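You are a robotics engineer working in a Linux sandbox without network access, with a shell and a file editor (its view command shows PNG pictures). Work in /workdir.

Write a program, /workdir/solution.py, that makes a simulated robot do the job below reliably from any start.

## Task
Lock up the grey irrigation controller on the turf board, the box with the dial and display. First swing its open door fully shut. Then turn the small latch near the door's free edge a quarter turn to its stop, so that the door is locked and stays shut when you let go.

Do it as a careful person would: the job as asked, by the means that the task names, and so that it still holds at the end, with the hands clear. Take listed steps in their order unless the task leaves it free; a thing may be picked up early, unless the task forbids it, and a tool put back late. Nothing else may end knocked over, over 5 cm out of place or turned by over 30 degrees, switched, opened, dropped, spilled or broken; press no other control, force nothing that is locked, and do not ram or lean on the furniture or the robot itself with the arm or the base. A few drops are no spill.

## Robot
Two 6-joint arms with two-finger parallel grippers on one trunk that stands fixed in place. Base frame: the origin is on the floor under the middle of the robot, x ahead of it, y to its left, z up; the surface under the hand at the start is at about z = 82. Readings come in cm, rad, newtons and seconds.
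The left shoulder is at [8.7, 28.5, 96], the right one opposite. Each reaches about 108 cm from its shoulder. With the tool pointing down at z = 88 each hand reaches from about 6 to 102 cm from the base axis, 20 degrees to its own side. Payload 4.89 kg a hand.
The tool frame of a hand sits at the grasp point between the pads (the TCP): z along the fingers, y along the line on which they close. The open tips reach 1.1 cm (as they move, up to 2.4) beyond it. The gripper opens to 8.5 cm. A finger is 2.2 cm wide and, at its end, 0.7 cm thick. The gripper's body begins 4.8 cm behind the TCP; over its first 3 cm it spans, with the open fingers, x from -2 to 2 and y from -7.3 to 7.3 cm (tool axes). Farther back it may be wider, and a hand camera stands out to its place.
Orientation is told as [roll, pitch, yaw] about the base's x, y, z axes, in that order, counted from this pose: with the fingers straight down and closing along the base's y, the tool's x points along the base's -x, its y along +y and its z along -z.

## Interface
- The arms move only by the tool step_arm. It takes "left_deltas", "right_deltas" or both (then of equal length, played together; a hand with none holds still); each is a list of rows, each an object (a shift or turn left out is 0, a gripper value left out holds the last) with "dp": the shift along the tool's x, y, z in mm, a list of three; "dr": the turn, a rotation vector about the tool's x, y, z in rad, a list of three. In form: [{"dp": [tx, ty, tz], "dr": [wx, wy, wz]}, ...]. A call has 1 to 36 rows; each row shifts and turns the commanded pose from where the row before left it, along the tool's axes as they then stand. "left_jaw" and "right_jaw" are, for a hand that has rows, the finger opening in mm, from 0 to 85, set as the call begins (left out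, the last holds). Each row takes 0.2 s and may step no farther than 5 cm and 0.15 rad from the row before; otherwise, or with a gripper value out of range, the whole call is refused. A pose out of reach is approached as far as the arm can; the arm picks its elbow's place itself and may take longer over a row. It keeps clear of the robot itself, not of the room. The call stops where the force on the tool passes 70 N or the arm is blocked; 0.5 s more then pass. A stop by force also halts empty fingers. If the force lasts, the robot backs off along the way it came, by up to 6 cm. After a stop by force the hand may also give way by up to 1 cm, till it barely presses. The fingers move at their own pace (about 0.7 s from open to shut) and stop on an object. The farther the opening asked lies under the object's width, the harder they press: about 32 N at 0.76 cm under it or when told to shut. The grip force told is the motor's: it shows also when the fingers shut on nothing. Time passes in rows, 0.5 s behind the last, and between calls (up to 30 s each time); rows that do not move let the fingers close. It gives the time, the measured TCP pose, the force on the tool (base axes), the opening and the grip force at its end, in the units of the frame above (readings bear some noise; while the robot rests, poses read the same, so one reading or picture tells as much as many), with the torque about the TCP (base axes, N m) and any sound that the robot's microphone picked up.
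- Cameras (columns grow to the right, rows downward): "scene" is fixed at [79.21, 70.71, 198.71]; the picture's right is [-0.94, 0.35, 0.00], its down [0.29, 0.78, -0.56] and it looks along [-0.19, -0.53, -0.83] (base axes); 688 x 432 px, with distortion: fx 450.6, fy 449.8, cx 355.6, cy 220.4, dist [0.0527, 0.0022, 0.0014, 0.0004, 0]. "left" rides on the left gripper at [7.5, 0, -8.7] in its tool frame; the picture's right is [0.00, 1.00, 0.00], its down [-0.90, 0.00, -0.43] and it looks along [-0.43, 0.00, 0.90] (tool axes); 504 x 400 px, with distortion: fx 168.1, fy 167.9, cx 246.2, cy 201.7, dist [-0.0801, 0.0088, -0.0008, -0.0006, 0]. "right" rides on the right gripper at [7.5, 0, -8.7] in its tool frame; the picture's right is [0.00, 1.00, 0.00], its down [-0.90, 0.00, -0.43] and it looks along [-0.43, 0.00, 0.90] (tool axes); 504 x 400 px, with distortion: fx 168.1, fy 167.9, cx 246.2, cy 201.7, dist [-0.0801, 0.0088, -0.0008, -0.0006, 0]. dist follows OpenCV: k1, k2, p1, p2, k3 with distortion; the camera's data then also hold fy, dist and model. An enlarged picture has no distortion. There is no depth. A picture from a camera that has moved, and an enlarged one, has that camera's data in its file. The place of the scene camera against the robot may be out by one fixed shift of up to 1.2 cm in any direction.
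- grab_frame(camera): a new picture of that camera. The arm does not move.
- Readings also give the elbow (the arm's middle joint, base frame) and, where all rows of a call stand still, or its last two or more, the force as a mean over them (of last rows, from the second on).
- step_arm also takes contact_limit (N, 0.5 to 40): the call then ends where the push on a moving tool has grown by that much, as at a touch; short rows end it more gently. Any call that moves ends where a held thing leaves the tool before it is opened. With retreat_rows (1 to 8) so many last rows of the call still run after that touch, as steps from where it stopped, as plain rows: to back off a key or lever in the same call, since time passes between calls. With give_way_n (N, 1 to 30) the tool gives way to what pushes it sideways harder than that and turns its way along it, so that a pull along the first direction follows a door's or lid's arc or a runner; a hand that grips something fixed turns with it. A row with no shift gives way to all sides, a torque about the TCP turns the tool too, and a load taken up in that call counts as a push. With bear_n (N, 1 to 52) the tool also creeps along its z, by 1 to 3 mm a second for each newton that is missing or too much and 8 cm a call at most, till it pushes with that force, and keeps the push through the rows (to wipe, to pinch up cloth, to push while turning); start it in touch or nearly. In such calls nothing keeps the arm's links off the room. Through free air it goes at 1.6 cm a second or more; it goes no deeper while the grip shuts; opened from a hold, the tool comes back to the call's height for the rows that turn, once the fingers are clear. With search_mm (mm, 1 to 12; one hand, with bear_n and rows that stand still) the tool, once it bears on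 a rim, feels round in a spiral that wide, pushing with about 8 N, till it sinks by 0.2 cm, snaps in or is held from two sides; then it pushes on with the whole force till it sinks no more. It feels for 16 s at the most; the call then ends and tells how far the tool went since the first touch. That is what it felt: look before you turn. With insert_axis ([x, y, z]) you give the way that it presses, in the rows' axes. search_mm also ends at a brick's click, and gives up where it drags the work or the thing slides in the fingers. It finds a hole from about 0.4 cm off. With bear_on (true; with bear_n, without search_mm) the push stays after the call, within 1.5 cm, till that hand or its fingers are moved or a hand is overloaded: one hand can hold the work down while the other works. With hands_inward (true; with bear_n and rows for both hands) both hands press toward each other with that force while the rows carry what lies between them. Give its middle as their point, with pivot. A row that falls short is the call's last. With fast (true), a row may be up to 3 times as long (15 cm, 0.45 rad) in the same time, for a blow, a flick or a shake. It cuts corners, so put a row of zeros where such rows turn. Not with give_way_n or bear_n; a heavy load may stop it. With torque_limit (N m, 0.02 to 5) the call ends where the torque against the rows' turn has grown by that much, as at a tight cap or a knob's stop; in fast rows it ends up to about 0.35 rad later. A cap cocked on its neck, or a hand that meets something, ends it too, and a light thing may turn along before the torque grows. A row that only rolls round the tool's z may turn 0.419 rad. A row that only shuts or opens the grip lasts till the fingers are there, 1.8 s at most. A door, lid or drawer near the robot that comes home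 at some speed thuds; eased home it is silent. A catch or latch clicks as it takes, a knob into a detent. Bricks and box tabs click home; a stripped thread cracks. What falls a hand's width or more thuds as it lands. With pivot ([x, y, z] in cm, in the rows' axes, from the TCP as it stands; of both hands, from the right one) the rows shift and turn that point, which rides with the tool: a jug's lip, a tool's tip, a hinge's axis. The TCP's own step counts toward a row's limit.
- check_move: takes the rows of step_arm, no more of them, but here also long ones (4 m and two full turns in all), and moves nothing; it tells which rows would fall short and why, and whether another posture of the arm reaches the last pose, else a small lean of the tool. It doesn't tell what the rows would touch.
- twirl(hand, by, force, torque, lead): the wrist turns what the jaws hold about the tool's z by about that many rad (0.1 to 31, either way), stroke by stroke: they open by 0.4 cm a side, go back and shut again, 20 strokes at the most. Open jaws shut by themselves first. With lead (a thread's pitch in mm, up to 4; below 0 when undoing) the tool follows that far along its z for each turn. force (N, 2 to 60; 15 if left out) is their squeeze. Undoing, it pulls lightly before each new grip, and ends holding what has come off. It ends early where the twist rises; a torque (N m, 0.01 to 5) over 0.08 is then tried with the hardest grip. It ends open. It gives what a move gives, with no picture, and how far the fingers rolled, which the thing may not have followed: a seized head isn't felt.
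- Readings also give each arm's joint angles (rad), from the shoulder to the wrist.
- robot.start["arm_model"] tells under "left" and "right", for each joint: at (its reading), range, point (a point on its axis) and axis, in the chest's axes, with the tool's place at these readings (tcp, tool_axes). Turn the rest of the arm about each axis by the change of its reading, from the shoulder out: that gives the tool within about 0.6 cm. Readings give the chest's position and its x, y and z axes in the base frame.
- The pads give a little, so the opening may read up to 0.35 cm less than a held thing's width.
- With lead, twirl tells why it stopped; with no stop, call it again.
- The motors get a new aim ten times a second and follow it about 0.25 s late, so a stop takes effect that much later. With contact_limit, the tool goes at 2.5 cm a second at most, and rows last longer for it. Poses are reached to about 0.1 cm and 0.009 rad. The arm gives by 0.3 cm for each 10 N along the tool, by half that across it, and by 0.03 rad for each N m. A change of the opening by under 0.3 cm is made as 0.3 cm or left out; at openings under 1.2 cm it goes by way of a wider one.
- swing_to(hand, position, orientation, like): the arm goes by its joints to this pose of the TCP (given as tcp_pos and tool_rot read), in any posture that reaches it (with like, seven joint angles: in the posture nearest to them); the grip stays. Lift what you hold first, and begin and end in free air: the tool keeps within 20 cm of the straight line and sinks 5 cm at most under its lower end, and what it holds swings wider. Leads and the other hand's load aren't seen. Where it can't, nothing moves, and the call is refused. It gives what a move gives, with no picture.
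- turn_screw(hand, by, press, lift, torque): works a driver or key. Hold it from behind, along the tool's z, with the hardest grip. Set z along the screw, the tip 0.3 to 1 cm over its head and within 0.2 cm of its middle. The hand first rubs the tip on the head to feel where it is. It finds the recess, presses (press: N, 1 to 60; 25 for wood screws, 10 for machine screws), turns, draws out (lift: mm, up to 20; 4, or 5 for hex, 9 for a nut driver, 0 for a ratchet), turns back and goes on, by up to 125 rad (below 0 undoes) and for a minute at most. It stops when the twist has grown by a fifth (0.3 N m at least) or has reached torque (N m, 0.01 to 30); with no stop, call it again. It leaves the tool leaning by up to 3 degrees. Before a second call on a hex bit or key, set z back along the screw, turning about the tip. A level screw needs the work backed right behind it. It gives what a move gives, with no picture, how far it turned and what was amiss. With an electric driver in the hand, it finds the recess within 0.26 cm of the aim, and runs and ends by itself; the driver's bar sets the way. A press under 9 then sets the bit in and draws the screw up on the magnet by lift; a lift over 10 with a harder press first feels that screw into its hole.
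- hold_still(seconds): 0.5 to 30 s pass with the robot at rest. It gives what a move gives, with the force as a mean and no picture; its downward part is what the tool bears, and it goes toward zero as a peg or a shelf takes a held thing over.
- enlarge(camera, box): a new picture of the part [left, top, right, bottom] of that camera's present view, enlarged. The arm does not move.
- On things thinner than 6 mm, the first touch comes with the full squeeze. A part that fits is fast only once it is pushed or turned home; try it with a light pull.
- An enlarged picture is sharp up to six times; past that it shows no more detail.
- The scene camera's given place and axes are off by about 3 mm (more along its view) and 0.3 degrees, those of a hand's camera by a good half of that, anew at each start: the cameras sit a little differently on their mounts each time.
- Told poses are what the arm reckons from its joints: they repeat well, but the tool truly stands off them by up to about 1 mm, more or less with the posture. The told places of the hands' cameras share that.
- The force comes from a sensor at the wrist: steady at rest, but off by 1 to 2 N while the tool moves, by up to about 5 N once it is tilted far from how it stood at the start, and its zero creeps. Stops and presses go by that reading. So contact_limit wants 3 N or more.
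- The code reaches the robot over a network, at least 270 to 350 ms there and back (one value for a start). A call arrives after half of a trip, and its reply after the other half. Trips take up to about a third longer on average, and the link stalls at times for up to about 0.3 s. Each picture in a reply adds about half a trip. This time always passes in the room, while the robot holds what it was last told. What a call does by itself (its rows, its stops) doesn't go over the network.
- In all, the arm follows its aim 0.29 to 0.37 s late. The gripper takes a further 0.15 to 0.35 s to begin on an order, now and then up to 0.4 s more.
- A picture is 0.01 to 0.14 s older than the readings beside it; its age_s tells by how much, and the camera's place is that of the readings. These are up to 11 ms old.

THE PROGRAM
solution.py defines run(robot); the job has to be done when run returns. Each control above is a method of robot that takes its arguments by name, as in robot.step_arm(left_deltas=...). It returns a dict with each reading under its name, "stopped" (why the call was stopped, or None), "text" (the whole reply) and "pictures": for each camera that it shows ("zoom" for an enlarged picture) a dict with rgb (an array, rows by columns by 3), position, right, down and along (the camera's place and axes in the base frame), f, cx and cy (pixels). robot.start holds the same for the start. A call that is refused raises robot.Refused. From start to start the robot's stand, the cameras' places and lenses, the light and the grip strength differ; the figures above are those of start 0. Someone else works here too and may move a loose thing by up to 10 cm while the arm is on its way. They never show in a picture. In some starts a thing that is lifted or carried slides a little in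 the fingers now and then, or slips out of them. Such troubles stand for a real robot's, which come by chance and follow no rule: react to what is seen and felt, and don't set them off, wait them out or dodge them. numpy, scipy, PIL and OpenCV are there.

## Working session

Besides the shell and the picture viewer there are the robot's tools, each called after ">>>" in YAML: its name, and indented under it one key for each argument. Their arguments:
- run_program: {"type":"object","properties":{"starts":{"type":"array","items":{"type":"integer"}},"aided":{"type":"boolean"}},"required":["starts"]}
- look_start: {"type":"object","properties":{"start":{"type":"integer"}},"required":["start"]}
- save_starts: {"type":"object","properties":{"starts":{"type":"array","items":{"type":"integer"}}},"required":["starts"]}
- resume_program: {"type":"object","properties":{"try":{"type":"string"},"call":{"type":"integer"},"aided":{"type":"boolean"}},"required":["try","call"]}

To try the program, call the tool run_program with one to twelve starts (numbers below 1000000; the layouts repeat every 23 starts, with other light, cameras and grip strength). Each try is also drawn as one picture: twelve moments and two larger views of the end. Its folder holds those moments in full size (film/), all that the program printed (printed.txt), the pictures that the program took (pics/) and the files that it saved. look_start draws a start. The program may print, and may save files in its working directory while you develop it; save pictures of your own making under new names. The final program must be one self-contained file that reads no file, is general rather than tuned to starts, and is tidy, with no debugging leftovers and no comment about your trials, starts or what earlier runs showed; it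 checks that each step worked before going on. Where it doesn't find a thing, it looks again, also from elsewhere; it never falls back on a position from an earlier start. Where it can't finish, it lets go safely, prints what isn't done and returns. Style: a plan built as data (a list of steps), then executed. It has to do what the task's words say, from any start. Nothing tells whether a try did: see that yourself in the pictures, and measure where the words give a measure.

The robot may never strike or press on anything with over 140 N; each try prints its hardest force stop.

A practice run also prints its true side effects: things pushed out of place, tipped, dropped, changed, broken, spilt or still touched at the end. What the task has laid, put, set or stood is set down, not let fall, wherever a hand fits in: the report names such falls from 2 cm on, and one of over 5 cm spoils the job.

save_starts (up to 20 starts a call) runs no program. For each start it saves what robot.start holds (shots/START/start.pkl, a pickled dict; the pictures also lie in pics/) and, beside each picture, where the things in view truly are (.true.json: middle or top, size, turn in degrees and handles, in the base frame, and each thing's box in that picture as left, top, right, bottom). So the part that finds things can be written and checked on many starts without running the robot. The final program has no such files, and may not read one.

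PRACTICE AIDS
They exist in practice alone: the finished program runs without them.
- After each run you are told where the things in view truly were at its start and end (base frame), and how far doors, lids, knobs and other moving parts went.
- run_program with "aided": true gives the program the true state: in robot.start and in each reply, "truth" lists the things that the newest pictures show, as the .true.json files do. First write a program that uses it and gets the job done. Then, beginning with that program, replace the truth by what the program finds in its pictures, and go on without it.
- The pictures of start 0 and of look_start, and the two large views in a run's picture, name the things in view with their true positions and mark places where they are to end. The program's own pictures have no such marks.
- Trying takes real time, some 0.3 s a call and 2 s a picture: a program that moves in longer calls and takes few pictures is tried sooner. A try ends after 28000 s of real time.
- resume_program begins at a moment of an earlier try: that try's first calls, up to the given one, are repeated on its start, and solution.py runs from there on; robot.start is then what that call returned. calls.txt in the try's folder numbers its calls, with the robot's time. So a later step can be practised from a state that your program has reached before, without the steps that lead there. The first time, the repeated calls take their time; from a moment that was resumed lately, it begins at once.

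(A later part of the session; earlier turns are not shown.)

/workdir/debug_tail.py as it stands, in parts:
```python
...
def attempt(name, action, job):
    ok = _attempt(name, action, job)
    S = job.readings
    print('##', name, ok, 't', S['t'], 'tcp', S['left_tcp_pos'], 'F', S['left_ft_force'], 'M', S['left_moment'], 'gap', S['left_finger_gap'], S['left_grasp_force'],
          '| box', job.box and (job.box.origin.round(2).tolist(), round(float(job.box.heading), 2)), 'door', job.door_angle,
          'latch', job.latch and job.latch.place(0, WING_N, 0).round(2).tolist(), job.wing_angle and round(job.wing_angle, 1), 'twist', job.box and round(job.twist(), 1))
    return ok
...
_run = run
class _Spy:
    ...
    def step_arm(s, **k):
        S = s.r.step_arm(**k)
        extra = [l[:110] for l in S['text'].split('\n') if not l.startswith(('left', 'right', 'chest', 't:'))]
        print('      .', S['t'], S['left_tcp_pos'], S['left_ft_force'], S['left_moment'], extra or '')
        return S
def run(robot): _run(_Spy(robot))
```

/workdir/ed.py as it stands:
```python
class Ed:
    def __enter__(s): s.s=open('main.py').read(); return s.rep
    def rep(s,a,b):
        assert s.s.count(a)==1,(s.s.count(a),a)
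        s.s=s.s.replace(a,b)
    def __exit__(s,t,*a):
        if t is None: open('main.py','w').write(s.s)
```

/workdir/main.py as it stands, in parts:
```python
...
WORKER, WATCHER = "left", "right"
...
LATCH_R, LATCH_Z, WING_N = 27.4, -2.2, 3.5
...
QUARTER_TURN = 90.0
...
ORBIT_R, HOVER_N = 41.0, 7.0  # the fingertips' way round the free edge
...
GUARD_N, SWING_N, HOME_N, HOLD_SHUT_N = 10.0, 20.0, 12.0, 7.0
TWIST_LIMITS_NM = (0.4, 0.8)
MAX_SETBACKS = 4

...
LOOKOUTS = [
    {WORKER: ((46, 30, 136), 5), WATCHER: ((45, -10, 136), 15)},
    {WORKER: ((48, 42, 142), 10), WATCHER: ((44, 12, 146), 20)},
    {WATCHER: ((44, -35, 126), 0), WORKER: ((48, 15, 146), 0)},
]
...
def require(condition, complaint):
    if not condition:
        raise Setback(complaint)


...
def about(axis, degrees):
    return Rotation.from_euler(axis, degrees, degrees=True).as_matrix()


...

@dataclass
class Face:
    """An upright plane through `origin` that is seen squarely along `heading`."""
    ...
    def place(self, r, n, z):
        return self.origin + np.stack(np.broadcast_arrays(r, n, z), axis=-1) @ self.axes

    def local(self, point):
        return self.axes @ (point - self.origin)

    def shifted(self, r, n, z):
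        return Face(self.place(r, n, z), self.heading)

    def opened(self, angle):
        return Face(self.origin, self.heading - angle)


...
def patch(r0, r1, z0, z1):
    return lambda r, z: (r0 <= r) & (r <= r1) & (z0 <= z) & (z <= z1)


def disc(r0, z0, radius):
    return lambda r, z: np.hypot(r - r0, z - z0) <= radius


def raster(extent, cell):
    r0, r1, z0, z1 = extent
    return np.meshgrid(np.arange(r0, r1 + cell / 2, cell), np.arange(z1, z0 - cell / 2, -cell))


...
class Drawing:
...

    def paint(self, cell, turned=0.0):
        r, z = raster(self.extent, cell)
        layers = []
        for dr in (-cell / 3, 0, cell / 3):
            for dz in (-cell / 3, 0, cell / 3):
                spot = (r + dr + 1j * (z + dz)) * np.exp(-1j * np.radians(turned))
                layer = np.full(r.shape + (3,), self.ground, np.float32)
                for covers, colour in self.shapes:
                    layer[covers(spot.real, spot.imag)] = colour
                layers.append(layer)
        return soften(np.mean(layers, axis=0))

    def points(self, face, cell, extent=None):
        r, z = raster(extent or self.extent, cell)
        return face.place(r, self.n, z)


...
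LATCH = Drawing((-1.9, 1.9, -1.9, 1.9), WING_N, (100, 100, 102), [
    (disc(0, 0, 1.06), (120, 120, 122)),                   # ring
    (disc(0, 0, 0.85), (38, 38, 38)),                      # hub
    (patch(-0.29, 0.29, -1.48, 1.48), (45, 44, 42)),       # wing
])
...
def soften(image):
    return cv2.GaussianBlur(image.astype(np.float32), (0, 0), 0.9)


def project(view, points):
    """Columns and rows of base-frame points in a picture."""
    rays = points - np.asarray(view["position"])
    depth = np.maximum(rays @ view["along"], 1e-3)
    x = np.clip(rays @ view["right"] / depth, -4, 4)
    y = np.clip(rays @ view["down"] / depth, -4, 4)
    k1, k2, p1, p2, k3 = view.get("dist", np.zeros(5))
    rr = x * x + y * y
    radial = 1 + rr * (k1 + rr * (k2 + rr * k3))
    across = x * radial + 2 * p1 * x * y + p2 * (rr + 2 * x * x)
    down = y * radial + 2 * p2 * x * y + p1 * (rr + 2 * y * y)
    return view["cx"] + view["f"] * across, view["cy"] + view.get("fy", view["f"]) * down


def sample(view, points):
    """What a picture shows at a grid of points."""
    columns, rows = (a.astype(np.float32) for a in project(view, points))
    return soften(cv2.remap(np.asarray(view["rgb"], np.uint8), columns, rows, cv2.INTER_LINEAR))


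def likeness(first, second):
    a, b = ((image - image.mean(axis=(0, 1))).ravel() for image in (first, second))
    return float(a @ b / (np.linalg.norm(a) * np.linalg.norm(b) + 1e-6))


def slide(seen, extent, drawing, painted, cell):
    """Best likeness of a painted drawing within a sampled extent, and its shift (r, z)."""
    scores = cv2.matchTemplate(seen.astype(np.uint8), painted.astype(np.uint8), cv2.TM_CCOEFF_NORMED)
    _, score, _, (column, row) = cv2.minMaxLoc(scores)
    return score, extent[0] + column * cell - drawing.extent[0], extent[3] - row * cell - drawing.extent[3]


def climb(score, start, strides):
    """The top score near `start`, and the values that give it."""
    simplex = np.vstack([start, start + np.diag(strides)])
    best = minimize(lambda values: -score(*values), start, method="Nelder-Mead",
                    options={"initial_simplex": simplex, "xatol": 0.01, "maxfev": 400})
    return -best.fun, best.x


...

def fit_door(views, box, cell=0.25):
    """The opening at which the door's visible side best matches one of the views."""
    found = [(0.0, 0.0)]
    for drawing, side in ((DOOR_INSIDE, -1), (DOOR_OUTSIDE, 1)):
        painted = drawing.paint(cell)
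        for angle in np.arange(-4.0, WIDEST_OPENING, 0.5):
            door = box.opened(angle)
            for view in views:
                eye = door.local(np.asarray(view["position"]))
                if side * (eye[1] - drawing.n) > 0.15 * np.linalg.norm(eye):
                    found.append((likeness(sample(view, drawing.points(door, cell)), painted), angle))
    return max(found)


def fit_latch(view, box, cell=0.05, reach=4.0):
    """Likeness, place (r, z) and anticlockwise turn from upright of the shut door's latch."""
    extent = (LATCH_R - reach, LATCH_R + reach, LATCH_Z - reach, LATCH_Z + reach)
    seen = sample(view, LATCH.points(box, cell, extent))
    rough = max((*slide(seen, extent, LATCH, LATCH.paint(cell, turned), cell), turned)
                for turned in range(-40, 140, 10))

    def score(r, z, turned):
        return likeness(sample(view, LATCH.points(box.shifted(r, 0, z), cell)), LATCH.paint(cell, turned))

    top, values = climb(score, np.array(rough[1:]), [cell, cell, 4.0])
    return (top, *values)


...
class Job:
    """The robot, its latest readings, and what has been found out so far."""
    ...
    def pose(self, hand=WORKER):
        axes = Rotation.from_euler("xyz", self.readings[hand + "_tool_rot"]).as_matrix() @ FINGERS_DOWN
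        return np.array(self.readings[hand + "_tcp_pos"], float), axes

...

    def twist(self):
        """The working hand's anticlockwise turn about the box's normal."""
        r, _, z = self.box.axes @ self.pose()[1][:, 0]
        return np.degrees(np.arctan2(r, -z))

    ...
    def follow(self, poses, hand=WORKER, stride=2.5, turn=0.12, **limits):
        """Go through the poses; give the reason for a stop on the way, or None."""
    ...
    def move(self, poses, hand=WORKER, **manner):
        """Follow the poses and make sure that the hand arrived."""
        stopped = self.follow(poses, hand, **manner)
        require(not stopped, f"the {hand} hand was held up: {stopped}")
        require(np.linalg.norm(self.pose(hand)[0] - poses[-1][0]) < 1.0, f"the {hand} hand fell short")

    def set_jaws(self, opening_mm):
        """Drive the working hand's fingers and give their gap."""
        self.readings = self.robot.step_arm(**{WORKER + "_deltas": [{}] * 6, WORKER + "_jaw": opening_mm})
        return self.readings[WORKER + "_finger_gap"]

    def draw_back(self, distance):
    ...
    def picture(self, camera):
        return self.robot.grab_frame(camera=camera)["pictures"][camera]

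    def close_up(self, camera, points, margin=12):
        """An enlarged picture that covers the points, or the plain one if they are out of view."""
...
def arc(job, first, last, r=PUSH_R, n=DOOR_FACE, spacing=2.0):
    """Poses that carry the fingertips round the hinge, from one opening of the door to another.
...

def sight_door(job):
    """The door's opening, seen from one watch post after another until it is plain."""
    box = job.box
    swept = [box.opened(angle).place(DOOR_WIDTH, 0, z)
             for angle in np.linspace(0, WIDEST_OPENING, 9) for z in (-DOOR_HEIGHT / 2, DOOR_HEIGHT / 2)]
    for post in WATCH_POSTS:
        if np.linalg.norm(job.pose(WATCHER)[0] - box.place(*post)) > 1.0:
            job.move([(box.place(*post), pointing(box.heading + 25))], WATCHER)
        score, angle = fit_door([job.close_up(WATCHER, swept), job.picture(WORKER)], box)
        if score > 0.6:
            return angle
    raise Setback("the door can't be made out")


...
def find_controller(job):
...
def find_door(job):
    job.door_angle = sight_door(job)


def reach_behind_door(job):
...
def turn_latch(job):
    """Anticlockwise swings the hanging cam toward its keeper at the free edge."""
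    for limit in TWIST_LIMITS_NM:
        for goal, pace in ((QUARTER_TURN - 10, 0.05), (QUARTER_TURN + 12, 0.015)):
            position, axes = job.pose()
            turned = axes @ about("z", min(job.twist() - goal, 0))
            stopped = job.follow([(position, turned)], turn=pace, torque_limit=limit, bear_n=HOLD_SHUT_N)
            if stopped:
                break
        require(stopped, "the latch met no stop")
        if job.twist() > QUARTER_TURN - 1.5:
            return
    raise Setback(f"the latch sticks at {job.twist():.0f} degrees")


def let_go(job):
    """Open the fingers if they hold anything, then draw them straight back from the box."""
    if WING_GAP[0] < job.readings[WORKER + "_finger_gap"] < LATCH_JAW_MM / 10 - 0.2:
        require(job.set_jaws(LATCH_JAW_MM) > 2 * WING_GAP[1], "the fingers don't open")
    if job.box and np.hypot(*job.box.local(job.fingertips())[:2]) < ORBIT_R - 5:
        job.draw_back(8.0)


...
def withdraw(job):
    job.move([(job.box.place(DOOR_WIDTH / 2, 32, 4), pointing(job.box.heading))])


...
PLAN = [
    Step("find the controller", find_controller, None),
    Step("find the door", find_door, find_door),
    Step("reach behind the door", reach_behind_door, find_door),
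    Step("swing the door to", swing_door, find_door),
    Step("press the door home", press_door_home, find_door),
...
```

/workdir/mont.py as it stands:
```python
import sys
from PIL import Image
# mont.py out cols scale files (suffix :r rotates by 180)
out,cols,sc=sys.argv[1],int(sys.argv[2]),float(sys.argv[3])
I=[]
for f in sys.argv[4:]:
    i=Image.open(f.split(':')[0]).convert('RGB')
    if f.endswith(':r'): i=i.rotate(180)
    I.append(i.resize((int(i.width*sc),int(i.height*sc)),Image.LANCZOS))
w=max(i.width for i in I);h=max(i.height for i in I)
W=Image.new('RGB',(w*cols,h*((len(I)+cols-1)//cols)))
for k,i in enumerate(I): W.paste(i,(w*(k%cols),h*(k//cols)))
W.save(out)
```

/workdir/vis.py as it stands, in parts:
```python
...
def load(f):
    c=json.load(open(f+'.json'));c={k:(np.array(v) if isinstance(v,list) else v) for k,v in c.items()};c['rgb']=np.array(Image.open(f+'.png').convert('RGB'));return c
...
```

```bash
cd /workdir && for d in runs/008_* runs/009_*; do echo $d $(grep -h "fit_door\|fit_latch" $d/printed.txt | tr -d ' ' | sed 's/fit_//g'); done; ls runs/009_start3/pics | head -100 | tr '\n' ' '; cat runs/009_start3/calls.txt | cut -c1-80 | head -60
```

```text
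runs/008_start0 door[0.978,140.5] door[0.792,13.0] latch[0.908,27.363,-2.049,0.805] latch[0.908,27.51,-2.054,-0.755] latch[0.672,27.511,-2.089,91.045] door[0.884,2.0]
runs/008_start1 door[0.978,140.5] door[0.892,12.5] latch[0.906,27.542,-2.322,0.968] latch[0.911,27.138,-2.183,0.116] latch[0.635,27.15,-2.146,90.403] door[0.916,1.5]
runs/008_start2 door[0.965,139.0] door[0.749,11.5] latch[0.898,27.315,-2.114,0.03] door[0.833,4.0] latch[0.896,27.343,-2.126,0.84] latch[0.91,27.474,-2.386,-0.852] latch[0.649,27.454,-2.388,90.461] door[0.917,1.0]
runs/009_start10 door[0.969,141.0] door[0.785,12.0] latch[0.909,27.163,-2.105,0.957] latch[0.909,27.597,-1.97,0.089] latch[0.658,27.603,-1.97,90.469] door[0.862,2.5]
runs/009_start3 door[0.976,141.5] door[0.895,11.5] latch[0.904,27.361,-2.182,0.951] latch[0.91,27.14,-2.17,-0.145] latch[0.671,27.173,-2.159,90.442] door[0.911,1.5]
runs/009_start4 door[0.967,139.5] door[0.894,12.0] latch[0.9,27.288,-2.151,0.846] latch[0.902,27.407,-2.164,-0.032] latch[0.675,27.389,-2.198,90.47] door[0.92,2.5]
runs/009_start5 door[0.977,140.5] door[0.854,12.0] latch[0.899,27.112,-2.277,0.845] latch[0.906,27.407,-2.119,-0.901] latch[0.66,27.411,-2.098,90.413] door[0.906,2.5]
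runs/009_start6 door[0.967,141.0] door[0.73,12.0] latch[0.906,27.154,-2.186,0.935] latch[0.909,27.404,-2.0,-0.044] latch[0.636,27.42,-2.009,90.442] door[0.893,2.0]
runs/009_start7 door[0.979,141.0] door[0.884,11.5] latch[0.901,27.51,-2.258,0.98] latch[0.905,27.36,-2.256,-0.99] door[0.935,-0.5] latch[0.588,27.498,-2.249,89.526] latch[0.631,27.382,-2.284,90.444] latch[0.639,27.343,-2.266,90.45] door[0.932,-0.5]
runs/009_start8 door[0.971,139.5] door[0.874,12.0] latch[0.9,27.437,-2.394,0.936] latch[0.905,27.096,-2.439,0.207] latch[0.655,27.092,-2.432,90.385] door[0.869,0.0]
runs/009_start9 door[0.967,143.0] door[0.795,12.0] latch[0.898,27.177,-2.271,0.951] latch[0.909,27.267,-2.341,-0.871] latch[0.652,27.275,-2.337,89.614] door[0.92,1.0]
000_left.json 000_left.png 000_right.json 000_right.png 000_scene.json 000_scene.png 004_left.json 004_left.png 005_left.json 005_left.png 006_zoom.json 006_zoom.png 007_right.json 007_right.png 008_zoom.json 008_zoom.png 011_right.json 011_right.png 012_zoom.json 012_zoom.png 013_left.json 013_left.png 025_right.json 025_right.png 026_zoom.json 026_zoom.png 027_left.json 027_left.png 035_left.json 035_left.png 036_zoom.json 036_zoom.png 039_left.json 039_left.png 040_zoom.json 040_zoom.png 055_left.json 055_left.png 056_zoom.json 056_zoom.png 057_right.json 057_right.png 058_zoom.json 058_zoom.png 059_left.json 059_left.png 1 3.6 s step_arm
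2 7.3 s step_arm
3 7.7 s grab_frame
4 8.8 s grab_frame
5 9.3 s enlarge
6 9.8 s grab_frame
7 10.3 s enlarge
8 13.1 s step_arm
9 13.4 s grab_frame
10 13.9 s enlarge
11 14.4 s grab_frame
12 17.9 s step_arm
13 18.2 s check_move
14 24.4 s step_arm
15 30.7 s step_arm
16 45.9 s step_arm
17 60.1 s step_arm
18 60.4 s grab_frame
19 61.0 s enlarge
20 61.5 s grab_frame
21 66.9 s step_arm
22 72.1 s step_arm
23 74.8 s step_arm
24 78.5 s step_arm
25 78.9 s grab_frame
26 79.4 s enlarge
27 86.3 s step_arm
28 86.7 s grab_frame
29 87.2 s enlarge
30 91.2 s step_arm
31 93.7 s step_arm
32 97.1 s step_arm
33 99.8 s step_arm
34 106.3 s step_arm
35 112.3 s step_arm
36 114.9 s step_arm
37 117.4 s step_arm
38 119.3 s step_arm
39 119.7 s grab_frame
40 120.1 s enlarge
41 120.9 s grab_frame
42 121.4 s enlarge
43 121.9 s grab_frame
44 126.1 s step_arm
```

```bash
cd /workdir && python mont.py pics/m.png 4 0.6 runs/009_start3/pics/036_zoom.png runs/009_start3/pics/040_zoom.png runs/009_start3/pics/056_zoom.png runs/009_start3/pics/058_zoom.png runs/009_start3/pics/059_left.png runs/009_start3/pics/026_zoom.png runs/009_start3/pics/027_left.png runs/009_start3/pics/012_zoom.png
```

```text
(no output)
```

View /workdir/pics/m.png

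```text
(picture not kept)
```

```bash
cd /workdir && ls runs | tail -3 && cat > t3.py <<'EOF'
import glob,re,numpy as np,cv2
import main as M
from vis import load
def boxes(d):
    t=open(d+'/printed.txt').read()
    return [M.Face(np.array(eval(a)),float(b)) for a,b in re.findall(r'\| box \((\[.*?\]), (.*?)\)',t)]
def hp(im,s): return im-cv2.GaussianBlur(im,(0,0),s,borderType=cv2.BORDER_REFLECT)
for d in sorted(glob.glob('runs/00[89]_*')):
    box=boxes(d)[-1]
    for f in sorted(glob.glob(d+'/pics/*_zoom.png')):
        v=load(f[:-4]); e=box.local(v['position'])
        if abs(e[0]-27.4)<1 and abs(e[2]+2.2)<1:
            s,r,z,t=M.fit_latch(v,box)
            a=M.sample(v,M.LATCH.points(box.shifted(r,0,z),.05));out=[]
            for sg in (3,5,8):
                out.append((round(M.likeness(hp(a,sg),hp(M.LATCH.paint(.05,t),sg)),2),round(M.likeness(hp(a,sg),hp(M.LATCH.paint(.05,t+90),sg)),2)))
            print(f[5:],round(s,2),round(t,1),'cross',round(M.likeness(a,M.LATCH.paint(.05,t+90)),2),out)
EOF
python t3.py
```

```text
009_start7
009_start8
009_start9
008_start0/pics/036_zoom.png 0.91 0.9 cross 0.64 [(0.78, 0.44), (0.81, 0.43), (0.84, 0.41)]
008_start0/pics/040_zoom.png 0.91 -0.7 cross 0.66 [(0.81, 0.48), (0.84, 0.46), (0.86, 0.44)]
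008_start0/pics/057_zoom.png 0.67 90.4 cross 0.47 [(0.65, 0.39), (0.71, 0.37), (0.72, 0.32)]
008_start1/pics/036_zoom.png 0.91 0.8 cross 0.63 [(0.77, 0.45), (0.8, 0.43), (0.83, 0.41)]
008_start1/pics/040_zoom.png 0.91 -0.1 cross 0.65 [(0.8, 0.46), (0.84, 0.44), (0.86, 0.42)]
008_start1/pics/055_zoom.png 0.63 90.5 cross 0.44 [(0.66, 0.39), (0.69, 0.36), (0.69, 0.31)]
008_start2/pics/036_zoom.png 0.9 0.9 cross 0.63 [(0.73, 0.4), (0.78, 0.41), (0.82, 0.39)]
008_start2/pics/055_zoom.png 0.9 0.8 cross 0.63 [(0.71, 0.39), (0.77, 0.39), (0.81, 0.38)]
008_start2/pics/059_zoom.png 0.91 -0.9 cross 0.65 [(0.81, 0.48), (0.85, 0.46), (0.87, 0.44)]
008_start2/pics/074_zoom.png 0.65 90.4 cross 0.45 [(0.62, 0.37), (0.68, 0.35), (0.69, 0.31)]
009_start10/pics/036_zoom.png 0.91 1.0 cross 0.64 [(0.79, 0.45), (0.82, 0.44), (0.84, 0.42)]
009_start10/pics/040_zoom.png 0.91 -0.9 cross 0.65 [(0.81, 0.47), (0.84, 0.45), (0.87, 0.43)]
009_start10/pics/057_zoom.png 0.66 91.6 cross 0.45 [(0.65, 0.39), (0.7, 0.36), (0.71, 0.31)]
009_start3/pics/036_zoom.png 0.9 0.8 cross 0.63 [(0.76, 0.43), (0.8, 0.42), (0.83, 0.4)]
009_start3/pics/040_zoom.png 0.91 -0.1 cross 0.65 [(0.8, 0.46), (0.84, 0.44), (0.86, 0.42)]
009_start3/pics/056_zoom.png 0.67 90.5 cross 0.46 [(0.67, 0.39), (0.72, 0.37), (0.73, 0.32)]
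009_start4/pics/036_zoom.png 0.9 0.8 cross 0.63 [(0.74, 0.42), (0.79, 0.42), (0.83, 0.41)]
009_start4/pics/040_zoom.png 0.9 0.1 cross 0.64 [(0.78, 0.45), (0.83, 0.45), (0.86, 0.43)]
009_start4/pics/056_zoom.png 0.68 90.5 cross 0.46 [(0.64, 0.39), (0.7, 0.38), (0.72, 0.33)]
009_start5/pics/036_zoom.png 0.9 0.8 cross 0.64 [(0.75, 0.43), (0.79, 0.42), (0.82, 0.41)]
009_start5/pics/040_zoom.png 0.91 -0.2 cross 0.65 [(0.8, 0.46), (0.83, 0.44), (0.86, 0.43)]
009_start5/pics/056_zoom.png 0.66 90.4 cross 0.46 [(0.64, 0.38), (0.7, 0.36), (0.71, 0.32)]
009_start6/pics/036_zoom.png 0.91 1.0 cross 0.63 [(0.77, 0.45), (0.8, 0.43), (0.83, 0.41)]
009_start6/pics/040_zoom.png 0.91 -0.2 cross 0.65 [(0.79, 0.46), (0.83, 0.44), (0.86, 0.43)]
009_start6/pics/055_zoom.png 0.64 90.4 cross 0.44 [(0.63, 0.36), (0.68, 0.34), (0.69, 0.29)]
009_start7/pics/035_zoom.png 0.9 1.0 cross 0.63 [(0.74, 0.44), (0.78, 0.42), (0.82, 0.41)]
009_start7/pics/039_zoom.png 0.9 -0.3 cross 0.65 [(0.78, 0.46), (0.81, 0.44), (0.85, 0.42)]
009_start7/pics/068_zoom.png 0.59 90.4 cross 0.42 [(0.58, 0.36), (0.62, 0.33), (0.62, 0.29)]
009_start7/pics/072_zoom.png 0.63 90.4 cross 0.44 [(0.64, 0.37), (0.68, 0.34), (0.68, 0.29)]
009_start7/pics/085_zoom.png 0.64 90.4 cross 0.45 [(0.65, 0.38), (0.69, 0.35), (0.7, 0.3)]
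009_start8/pics/036_zoom.png 0.9 1.0 cross 0.64 [(0.74, 0.41), (0.79, 0.4), (0.82, 0.39)]
009_start8/pics/040_zoom.png 0.91 -0.1 cross 0.65 [(0.77, 0.43), (0.82, 0.43), (0.85, 0.41)]
009_start8/pics/056_zoom.png 0.65 91.7 cross 0.45 [(0.6, 0.36), (0.66, 0.33), (0.68, 0.29)]
009_start9/pics/036_zoom.png 0.9 1.0 cross 0.63 [(0.73, 0.41), (0.78, 0.4), (0.81, 0.39)]
009_start9/pics/040_zoom.png 0.91 -0.9 cross 0.65 [(0.79, 0.45), (0.83, 0.44), (0.86, 0.43)]
009_start9/pics/055_zoom.png 0.65 90.4 cross 0.45 [(0.66, 0.4), (0.7, 0.37), (0.71, 0.32)]
```

```bash
cd /workdir && cat > t4.py <<'EOF'
import glob,re,numpy as np,cv2
import main as M
from vis import load
from PIL import Image
def boxes(d):
    t=open(d+'/printed.txt').read()
    return [M.Face(np.array(eval(a)),float(b)) for a,b in re.findall(r'\| box \((\[.*?\]), (.*?)\)',t)]
U,L=[],[]
for d in sorted(glob.glob('runs/00[89]_*')):
    box=boxes(d)[-1]
    for f in sorted(glob.glob(d+'/pics/*_zoom.png')):
        v=load(f[:-4]); e=box.local(v['position'])
        if abs(e[0]-27.4)<1 and abs(e[2]+2.2)<1:
            s,r,z,t=M.fit_latch(v,box)
            a=M.sample(v,M.LATCH.points(box.shifted(r,0,z),.01))
            (U if t<45 else L).append(a)
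im=np.hstack([np.mean(U,0),np.mean(L,0),M.LATCH.paint(.01)]).astype('u1')
Image.fromarray(im).save('pics/m.png')
u=np.mean(U,0).mean(-1);l=np.mean(L,0).mean(-1)
print('U row',u[190,190::5].round());print('U col',u[190::-5,190].round());print('U wing',u[190-128,190::5][:12].round())
print('L row',l[190,190::5].round());print('L col up',l[190::-5,190].round());print('L col dn',l[190::5,190].round())
EOF
python t4.py
```

```text
U row [ 41.  41.  41.  42.  41.  45.  46.  33.  30.  32.  33.  34.  35.  35.
  36.  36.  38.  51.  95. 103. 106. 119. 108.  94.  97.  99.  99.  99.
  99.  99.  99.  99. 100. 100. 101. 102. 102. 103. 103.]
U col [ 41.  41.  41.  41.  41.  41.  42.  42.  42.  42.  42.  42.  42.  42.
  42.  42.  43.  43.  42.  43.  42.  43.  43.  43.  43.  43.  44.  52.
  94. 122. 116. 145. 108. 104. 105. 106. 106. 106. 107.]
U wing [43. 43. 43. 44. 42. 47. 75. 94. 95. 95. 97. 98.]
L row [ 42.  42.  42.  42.  42.  43.  43.  42.  43.  43.  43.  43.  43.  43.
  43.  43.  43.  43.  44.  44.  43.  43.  43.  44.  43.  43.  43.  43.
  42.  42.  50.  80. 101. 104. 104. 105. 106. 107. 107.]
L col up [ 42.  42.  46.  80. 122.  98. 130.  71.  39.  40.  41.  42.  43.  44.
  45.  45.  47.  74. 136. 143. 144. 156. 198. 132. 103. 101. 100. 101.
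 101. 101. 102. 102. 103. 104. 105. 106. 106. 107. 108.]
L col dn [ 42.  38.  34.  32.  29.  45.  30.  23.  23.  23.  23.  24.  24.  24.
  24.  25.  43. 105. 112. 112. 116.  86.  54.  56.  57.  58.  59.  60.
  62.  63.  64.  65.  66.  67.  68.  67.  68.  69.  70.]
```

View /workdir/pics/m.png

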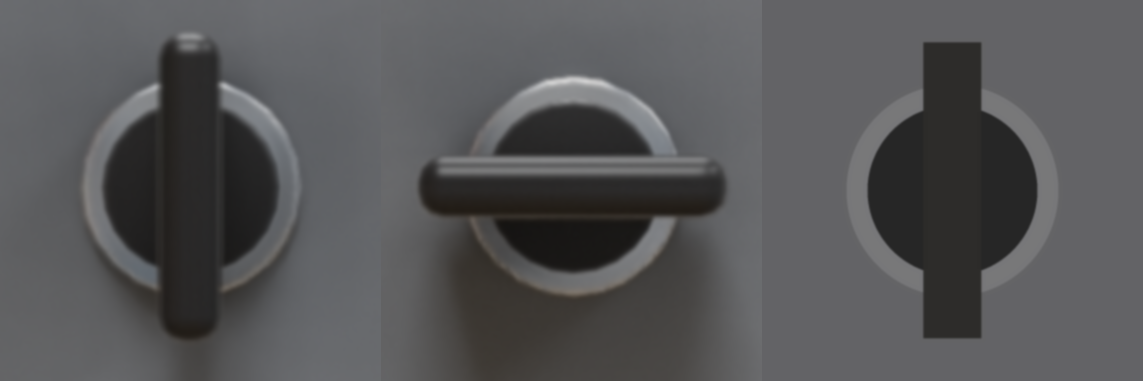

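```bash
cd /workdir && cp main.py main_009.py && cat > e1.py <<'EOF'
from ed import Ed
with Ed() as rep:
    rep('''    def paint(self, cell, turned=0.0):
        r, z = raster(self.extent, cell)
        layers = []
        for dr in (-cell / 3, 0, cell / 3):
            for dz in (-cell / 3, 0, cell / 3):
                spot = (r + dr + 1j * (z + dz)) * np.exp(-1j * np.radians(turned))
                layer = np.full(r.shape + (3,), self.ground, np.float32)
                for covers, colour in self.shapes:
                    layer[covers(spot.real, spot.imag)] = colour
                layers.append(layer)
        return soften(np.mean(layers, axis=0))

    def points(self, face, cell, extent=None):
        r, z = raster(extent or self.extent, cell)
        return face.place(r, self.n, z)
''','''    def paint(self, cell):
        r, z = raster(self.extent, cell)
        layers = []
        for dr in (-cell / 3, 0, cell / 3):
            for dz in (-cell / 3, 0, cell / 3):
                layer = np.full(r.shape + (3,), self.ground, np.float32)
                for covers, colour in self.shapes:
                    layer[covers(r + dr, z + dz)] = colour
                layers.append(layer)
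        return soften(np.mean(layers, axis=0))

    def points(self, face, cell, extent=None, turned=0.0):
        r, z = spun(*raster(extent or self.extent, cell), turned)
        return face.place(r, self.n, z)
''')
    rep('''@dataclass
class Face:''','''def spun(r, z, degrees):
    """The place (r, z) turned anticlockwise about the origin."""
    spot = (r + 1j * z) * np.exp(1j * np.radians(degrees))
    return spot.real, spot.imag


@dataclass
class Face:''')
    rep('''    (disc(0, 0, 1.06), (120, 120, 122)),                   # ring
    (disc(0, 0, 0.85), (38, 38, 38)),                      # hub
    (patch(-0.29, 0.29, -1.48, 1.48), (45, 44, 42)),       # wing''','''    (disc(0, 0, 1.09), (132, 132, 134)),                   # ring
    (disc(0, 0, 0.86), (36, 36, 36)),                      # hub
    (patch(-0.29, 0.29, -1.5, 1.5), (48, 47, 45)),         # wing''')
    rep('''    extent = (LATCH_R - reach, LATCH_R + reach, LATCH_Z - reach, LATCH_Z + reach)
    seen = sample(view, LATCH.points(box, cell, extent))
    rough = max((*slide(seen, extent, LATCH, LATCH.paint(cell, turned), cell), turned)
                for turned in range(-40, 140, 10))

    def score(r, z, turned):
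        return likeness(sample(view, LATCH.points(box.shifted(r, 0, z), cell)), LATCH.paint(cell, turned))

    top, values = climb(score, np.array(rough[1:]), [cell, cell, 4.0])
    return (top, *values)
''','''    painted = LATCH.paint(cell)
    extent = (-reach, reach, -reach, reach)
    found = []
    for turned in range(-40, 140, 10):
        seen = sample(view, LATCH.points(box.shifted(LATCH_R, 0, LATCH_Z), cell, extent, turned))
        rough, *shift = slide(seen, extent, LATCH, painted, cell)
        r, z = spun(*shift, turned)
        found.append((rough, LATCH_R + r, LATCH_Z + z, turned))

    def score(r, z, turned):
        return likeness(sample(view, LATCH.points(box.shifted(r, 0, z), cell, turned=turned)), painted)

    top, values = climb(score, np.array(max(found)[1:]), [cell, cell, 4.0])
    return (top, *values)
''')
EOF
python e1.py && cat > t5.py <<'EOF'
import glob,re,numpy as np,cv2
import main as M
from vis import load
def boxes(d):
    t=open(d+'/printed.txt').read()
    return [M.Face(np.array(eval(a)),float(b)) for a,b in re.findall(r'\| box \((\[.*?\]), (.*?)\)',t)]
def curve(v,box,cell=.25):
    A=np.arange(-4,170,.5);S=np.zeros(len(A))
    for dr,side in ((M.DOOR_INSIDE,-1),(M.DOOR_OUTSIDE,1)):
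        p=dr.paint(cell)
        for i,a in enumerate(A):
            door=box.opened(a);eye=door.local(v['position'])
            if side*(eye[1]-dr.n)>.15*np.linalg.norm(eye): S[i]=M.likeness(M.sample(v,dr.points(door,cell)),p)
    return A,S
if __name__=='__main__':
  for d in sorted(glob.glob('runs/00[89]_*')):
    B=boxes(d);box=B[-1];out=[];o2=[]
    for f in sorted(glob.glob(d+'/pics/*_zoom.png')):
        v=load(f[:-4]); e=box.local(v['position']);k=int(f[-12:-9])
        if abs(e[0]-27.4)<1 and abs(e[2]+2.2)<1:
            s,r,z,t=M.fit_latch(v,box)
            c,rr=M.project(v,box.place(r,M.WING_N,z));m=np.zeros(v['rgb'].shape[:2],'u1');cv2.circle(m,(int(c),int(rr)),85,1,-1)
            v['rgb']=cv2.inpaint(v['rgb'],m,3,cv2.INPAINT_NS)
            out.append('%.2f/%.1f(no %.2f)'%(s,t,M.fit_latch(v,box)[0]))
        elif k>9:
            bx=B[0] if k<30 else box
            w=load(f[:-12]+'%03d_left'%(k+1));t=[]
            for x in (v,w):
                A,S=curve(x,bx);i=S.argmax();t.append('%.2f@%.1f(%.2f)'%(S[i],A[i],S[abs(A-A[i])>15].max()))
            o2.append(' '.join(t))
    print(d[5:],*out);print('     ',' | '.join(o2))
EOF
python t5.py
```

```text
Traceback (most recent call last):
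  File "/workdir/t5.py", line 27, in <module>
    w=load(f[:-12]+'%03d_left'%(k+1));t=[]
  File "/workdir/vis.py", line 4, in load
    c=json.load(open(f+'.json'));c={k:(np.array(v) if isinstance(v,list) else v) for k,v in c.items()};c['rgb']=np.array(Image.open(f+'.png').convert('RGB'));return c
                ~~~~^^^^^^^^^^^
FileNotFoundError: [Errno 2] No such file or directory: 'runs/008_start0/pics/060_left.json'
```

```bash
cd /workdir && sed -i "s|w=load(f\[:-12\]+'%03d_left'%(k+1))|w=load(min(g for g in glob.glob(d+'/pics/*_left.png') if g>f)[:-4])|" t5.py && python t5.py
```

```text
008_start0 0.89/1.8(no 0.70) 0.89/-0.5(no 0.63) 0.68/91.2(no 0.64)
      0.98@140.5(0.79) 0.98@142.0(0.89) | 0.80@13.0(0.02) 0.54@43.5(0.25) | 0.79@1.0(0.19) 0.88@2.0(0.46)
008_start1 0.89/0.9(no 0.70) 0.89/-0.1(no 0.64) 0.64/89.9(no 0.63)
      0.98@140.5(0.78) 0.97@140.5(0.88) | 0.89@12.5(0.00) 0.54@43.5(0.25) | 0.89@0.5(0.05) 0.92@1.5(0.44)
008_start2 0.89/0.8(no 0.68) 0.88/0.6(no 0.69) 0.90/-0.6(no 0.64) 0.67/90.0(no 0.63)
      0.96@139.0(0.79) 0.95@143.5(0.87) | 0.75@11.5(0.00) 0.53@44.0(0.27) | 0.75@0.0(0.24) 0.83@4.0(0.47) | 0.75@0.5(0.06) 0.92@1.0(0.47)
009_start10 0.90/0.5(no 0.69) 0.89/-0.3(no 0.62) 0.67/91.1(no 0.63)
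      0.97@141.0(0.78) 0.96@141.0(0.88) | 0.78@12.0(0.02) 0.54@43.0(0.25) | 0.78@1.0(0.12) 0.86@2.5(0.42)
009_start3 0.89/0.7(no 0.69) 0.89/-0.1(no 0.62) 0.68/90.1(no 0.63)
      0.98@140.0(0.79) 0.98@141.5(0.88) | 0.89@11.5(0.02) 0.56@43.5(0.26) | 0.89@0.0(0.07) 0.91@1.5(0.46)
009_start4 0.89/0.9(no 0.68) 0.89/0.2(no 0.62) 0.69/91.1(no 0.63)
      0.97@139.5(0.78) 0.96@142.5(0.85) | 0.89@12.0(0.00) 0.52@43.5(0.27) | 0.91@0.5(0.08) 0.92@2.5(0.49)
009_start5 0.88/2.1(no 0.68) 0.89/-0.7(no 0.63) 0.67/89.8(no 0.63)
      0.98@140.5(0.79) 0.96@143.0(0.89) | 0.85@12.0(0.01) 0.55@43.0(0.24) | 0.83@1.0(0.13) 0.91@2.5(0.46)
009_start6 0.89/1.7(no 0.70) 0.89/-0.4(no 0.63) 0.64/90.6(no 0.64)
      0.97@141.0(0.78) 0.97@143.5(0.90) | 0.73@12.0(0.03) 0.54@43.0(0.25) | 0.72@1.0(0.12) 0.89@2.0(0.43)
009_start7 0.89/1.4(no 0.71) 0.88/-0.4(no 0.64) 0.60/89.0(no 0.64) 0.63/89.9(no 0.65) 0.64/90.4(no 0.64)
      0.97@140.0(0.78) 0.98@141.0(0.89) | 0.88@11.5(0.00) 0.54@43.5(0.23) | 0.89@0.0(0.28) 0.93@-0.5(0.43) | 0.89@-0.5(0.08) 0.93@-0.5(0.42)
009_start8 0.88/0.6(no 0.70) 0.89/-0.5(no 0.64) 0.67/90.2(no 0.62)
      0.97@139.5(0.79) 0.96@143.5(0.87) | 0.88@12.0(0.00) 0.54@44.0(0.27) | 0.87@0.0(0.11) 0.87@0.0(0.46)
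009_start9 0.88/0.4(no 0.68) 0.89/-0.8(no 0.64) 0.67/90.0(no 0.63)
      0.96@140.0(0.78) 0.97@143.0(0.86) | 0.80@12.0(0.00) 0.54@44.0(0.26) | 0.79@0.5(0.07) 0.92@1.0(0.46)
```

```bash
cd /workdir && cat > e2.py <<'EOF'
from ed import Ed
with Ed() as rep:
    rep('''def project(view, points):''','''def outlines(image):
    """The image without its soft shading."""
    return image - cv2.GaussianBlur(image, (0, 0), 5.0)


def project(view, points):''')
    rep('''        return likeness(sample(view, LATCH.points(box.shifted(r, 0, z), cell, turned=turned)), painted)
''','''        points = LATCH.points(box.shifted(r, 0, z), cell, turned=turned)
        return likeness(outlines(sample(view, points)), outlines(painted))
''')
    rep('''def fit_door(views, box, cell=0.25):
    """The opening at which the door's visible side best matches one of the views."""''','''def fit_door(view, box, cell=0.25):
    """Best likeness of the door's visible side, and the opening that gives it."""''')
    rep('''            for view in views:
                eye = door.local(np.asarray(view["position"]))
                if side * (eye[1] - drawing.n) > 0.15 * np.linalg.norm(eye):
                    found.append((likeness(sample(view, drawing.points(door, cell)), painted), angle))
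''','''            eye = door.local(np.asarray(view["position"]))
            if side * (eye[1] - drawing.n) > 0.15 * np.linalg.norm(eye):
                found.append((likeness(sample(view, drawing.points(door, cell)), painted), angle))
''')
    rep('''        score, angle = fit_door([job.close_up(WATCHER, swept), job.picture(WORKER)], box)
        if score > 0.6:
            return angle
''','''        for camera, convincing in ((WATCHER, 0.6), (WORKER, 0.75)):
            score, angle = fit_door(job.close_up(camera, swept), box)
            if score > convincing:
                return angle
''')
    rep('''TWIST_LIMITS_NM = (0.4, 0.8)
''','''JAM_NM, STOP_RISES_NM = 0.6, (0.2, 0.4)
''')
    rep('''    for limit in TWIST_LIMITS_NM:
        for goal, pace in ((QUARTER_TURN - 10, 0.05), (QUARTER_TURN + 12, 0.015)):
            position, axes = job.pose()
            turned = axes @ about("z", min(job.twist() - goal, 0))
            stopped = job.follow([(position, turned)], turn=pace, torque_limit=limit, bear_n=HOLD_SHUT_N)
            if stopped:
                break
        require(stopped, "the latch met no stop")
        if job.twist() > QUARTER_TURN - 1.5:
''','''    require(not twist_to(job, QUARTER_TURN - 10, 0.05, JAM_NM), "the latch jams on its way")
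    snug = job.gap()
    for rise in STOP_RISES_NM:
        stopped = twist_to(job, QUARTER_TURN + 12, 0.015, rise)
        pried = job.gap() > snug + 0.2  # at its stop the wing may lever a weak grip open
        require(stopped or pried, "the latch met no stop")
        if job.twist() > QUARTER_TURN - 1.5:
''')
    rep('''def sight_door(job):''','''def twist_to(job, goal, pace, torque_limit):
    """Turn the hand anticlockwise while it holds the door shut; give the reason for a stop, or None."""
    position, axes = job.pose()
    turned = axes @ about("z", min(job.twist() - goal, 0))
    return job.follow([(position, turned)], turn=pace, torque_limit=torque_limit, bear_n=HOLD_SHUT_N)


def sight_door(job):''')
    rep('''        return self.readings[WORKER + "_finger_gap"]
''','''        return self.gap()
''')
    rep('''    def twist(self):''','''    def gap(self):
        return self.readings[WORKER + "_finger_gap"]

    def twist(self):''')
    rep('''job.readings[WORKER + "_finger_gap"] < LATCH''','''job.gap() < LATCH''')
EOF
python e2.py && python t5.py | grep start
```

```text
008_start0 0.83/-0.5(no 0.24) 0.86/-0.5(no 0.24) 0.79/89.9(no 0.18)
008_start1 0.82/0.6(no 0.23) 0.86/0.0(no 0.24) 0.74/90.2(no 0.20)
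008_start2 0.82/0.0(no 0.23) 0.81/-0.3(no 0.24) 0.88/-0.4(no 0.26) 0.76/89.4(no 0.20)
009_start10 0.84/0.4(no 0.25) 0.87/-0.2(no 0.24) 0.77/90.2(no 0.21)
009_start3 0.83/0.3(no 0.23) 0.86/0.1(no 0.21) 0.78/90.1(no 0.22)
009_start4 0.84/0.6(no 0.22) 0.87/0.5(no 0.23) 0.78/90.3(no 0.17)
009_start5 0.81/0.2(no 0.23) 0.87/0.3(no 0.23) 0.77/90.1(no 0.17)
009_start6 0.82/1.1(no 0.24) 0.85/0.1(no 0.24) 0.74/89.8(no 0.19)
009_start7 0.79/0.6(no 0.27) 0.82/-0.4(no 0.23) 0.66/90.0(no 0.16) 0.72/90.1(no 0.18) 0.73/89.8(no 0.20)
009_start8 0.81/0.1(no 0.23) 0.86/0.0(no 0.23) 0.76/90.3(no 0.21)
009_start9 0.81/0.1(no 0.23) 0.87/-0.1(no 0.25) 0.76/88.6(no 0.19)
```

```bash
cd /workdir && cat > mk_scen.py <<'EOF'
import pickle
S={11:'door100',12:'door60',13:'door30',14:'door6',15:'look2',16:'look3',17:'pull',18:'half',19:'giveup',20:'post2',21:'post3'}
keys={tuple(pickle.load(open(f'shots/{k}/start.pkl','rb'))['left_tcp_pos']):v for k,v in S.items()}
assert len(keys)==len(S)
t=open('debug_tail.py').read().replace("        print('      .',","        if S['stopped'] or extra or VERB: print('      .',").replace("def run(robot): _run(_Spy(robot))","")
t=t.replace("    print('##',","    if not ok: print('##',")
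t+='''
VERB=False
def run(robot):
    global VERB
    sc=%r.get(tuple(robot.start['left_tcp_pos']),'none');print('SCENARIO',sc)
    R=_Spy(robot)
    if sc.startswith('door'):
        job=Job(R);find_controller(job);find_door(job);reach_behind_door(job);a=float(sc[4:])
        job.move(arc(job,job.door_angle,a),stride=1.0,contact_limit=20)
        job.move(arc(job,a,a,n=9)+arc(job,a,min(a,35),ORBIT_R,9,spacing=10.))
        R.start=job.readings;print('PRELUDE DONE')
    if sc=='look2': del LOOKOUTS[:1]
    if sc in('look3','post2','post3'):
        name,n={'look3':('spot_box',4),'post2':('fit_door',2),'post3':('fit_door',4)}[sc];f=globals()[name];c=[0]
        def g(*a):
            r=f(*a);c[0]+=1
            if c[0]>n: c[0]=0;return r
            return (0,r[1])
        globals()[name]=g
    if sc=='giveup': globals()['fit_latch']=lambda *a:(0,0,0,0)
    if sc in('pull','half'):
        job=Job(R)
        for s in PLAN[:7]: s.action(job)
        if sc=='half':
            twist_to(job,45,.05,.6);let_go(job);withdraw(job);R.start=job.readings;print('PRELUDE DONE')
        else:
            turn_latch(job);VERB=True;job.set_jaws(0);p,ax=job.pose()
            print('PULL',job.follow([(p-1.0*ax[:,2],ax)],stride=.03,contact_limit=5));job.set_jaws(0)
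            job.follow([(p,ax)],stride=.05,contact_limit=5);VERB=False
            for s in PLAN[8:]: s.action(job)
            return
    _run(R)
'''%keys
open('solution.py','w').write(open('main.py').read()+t)
EOF
python mk_scen.py && python -c "import solution"
```

```text
(no output)
```

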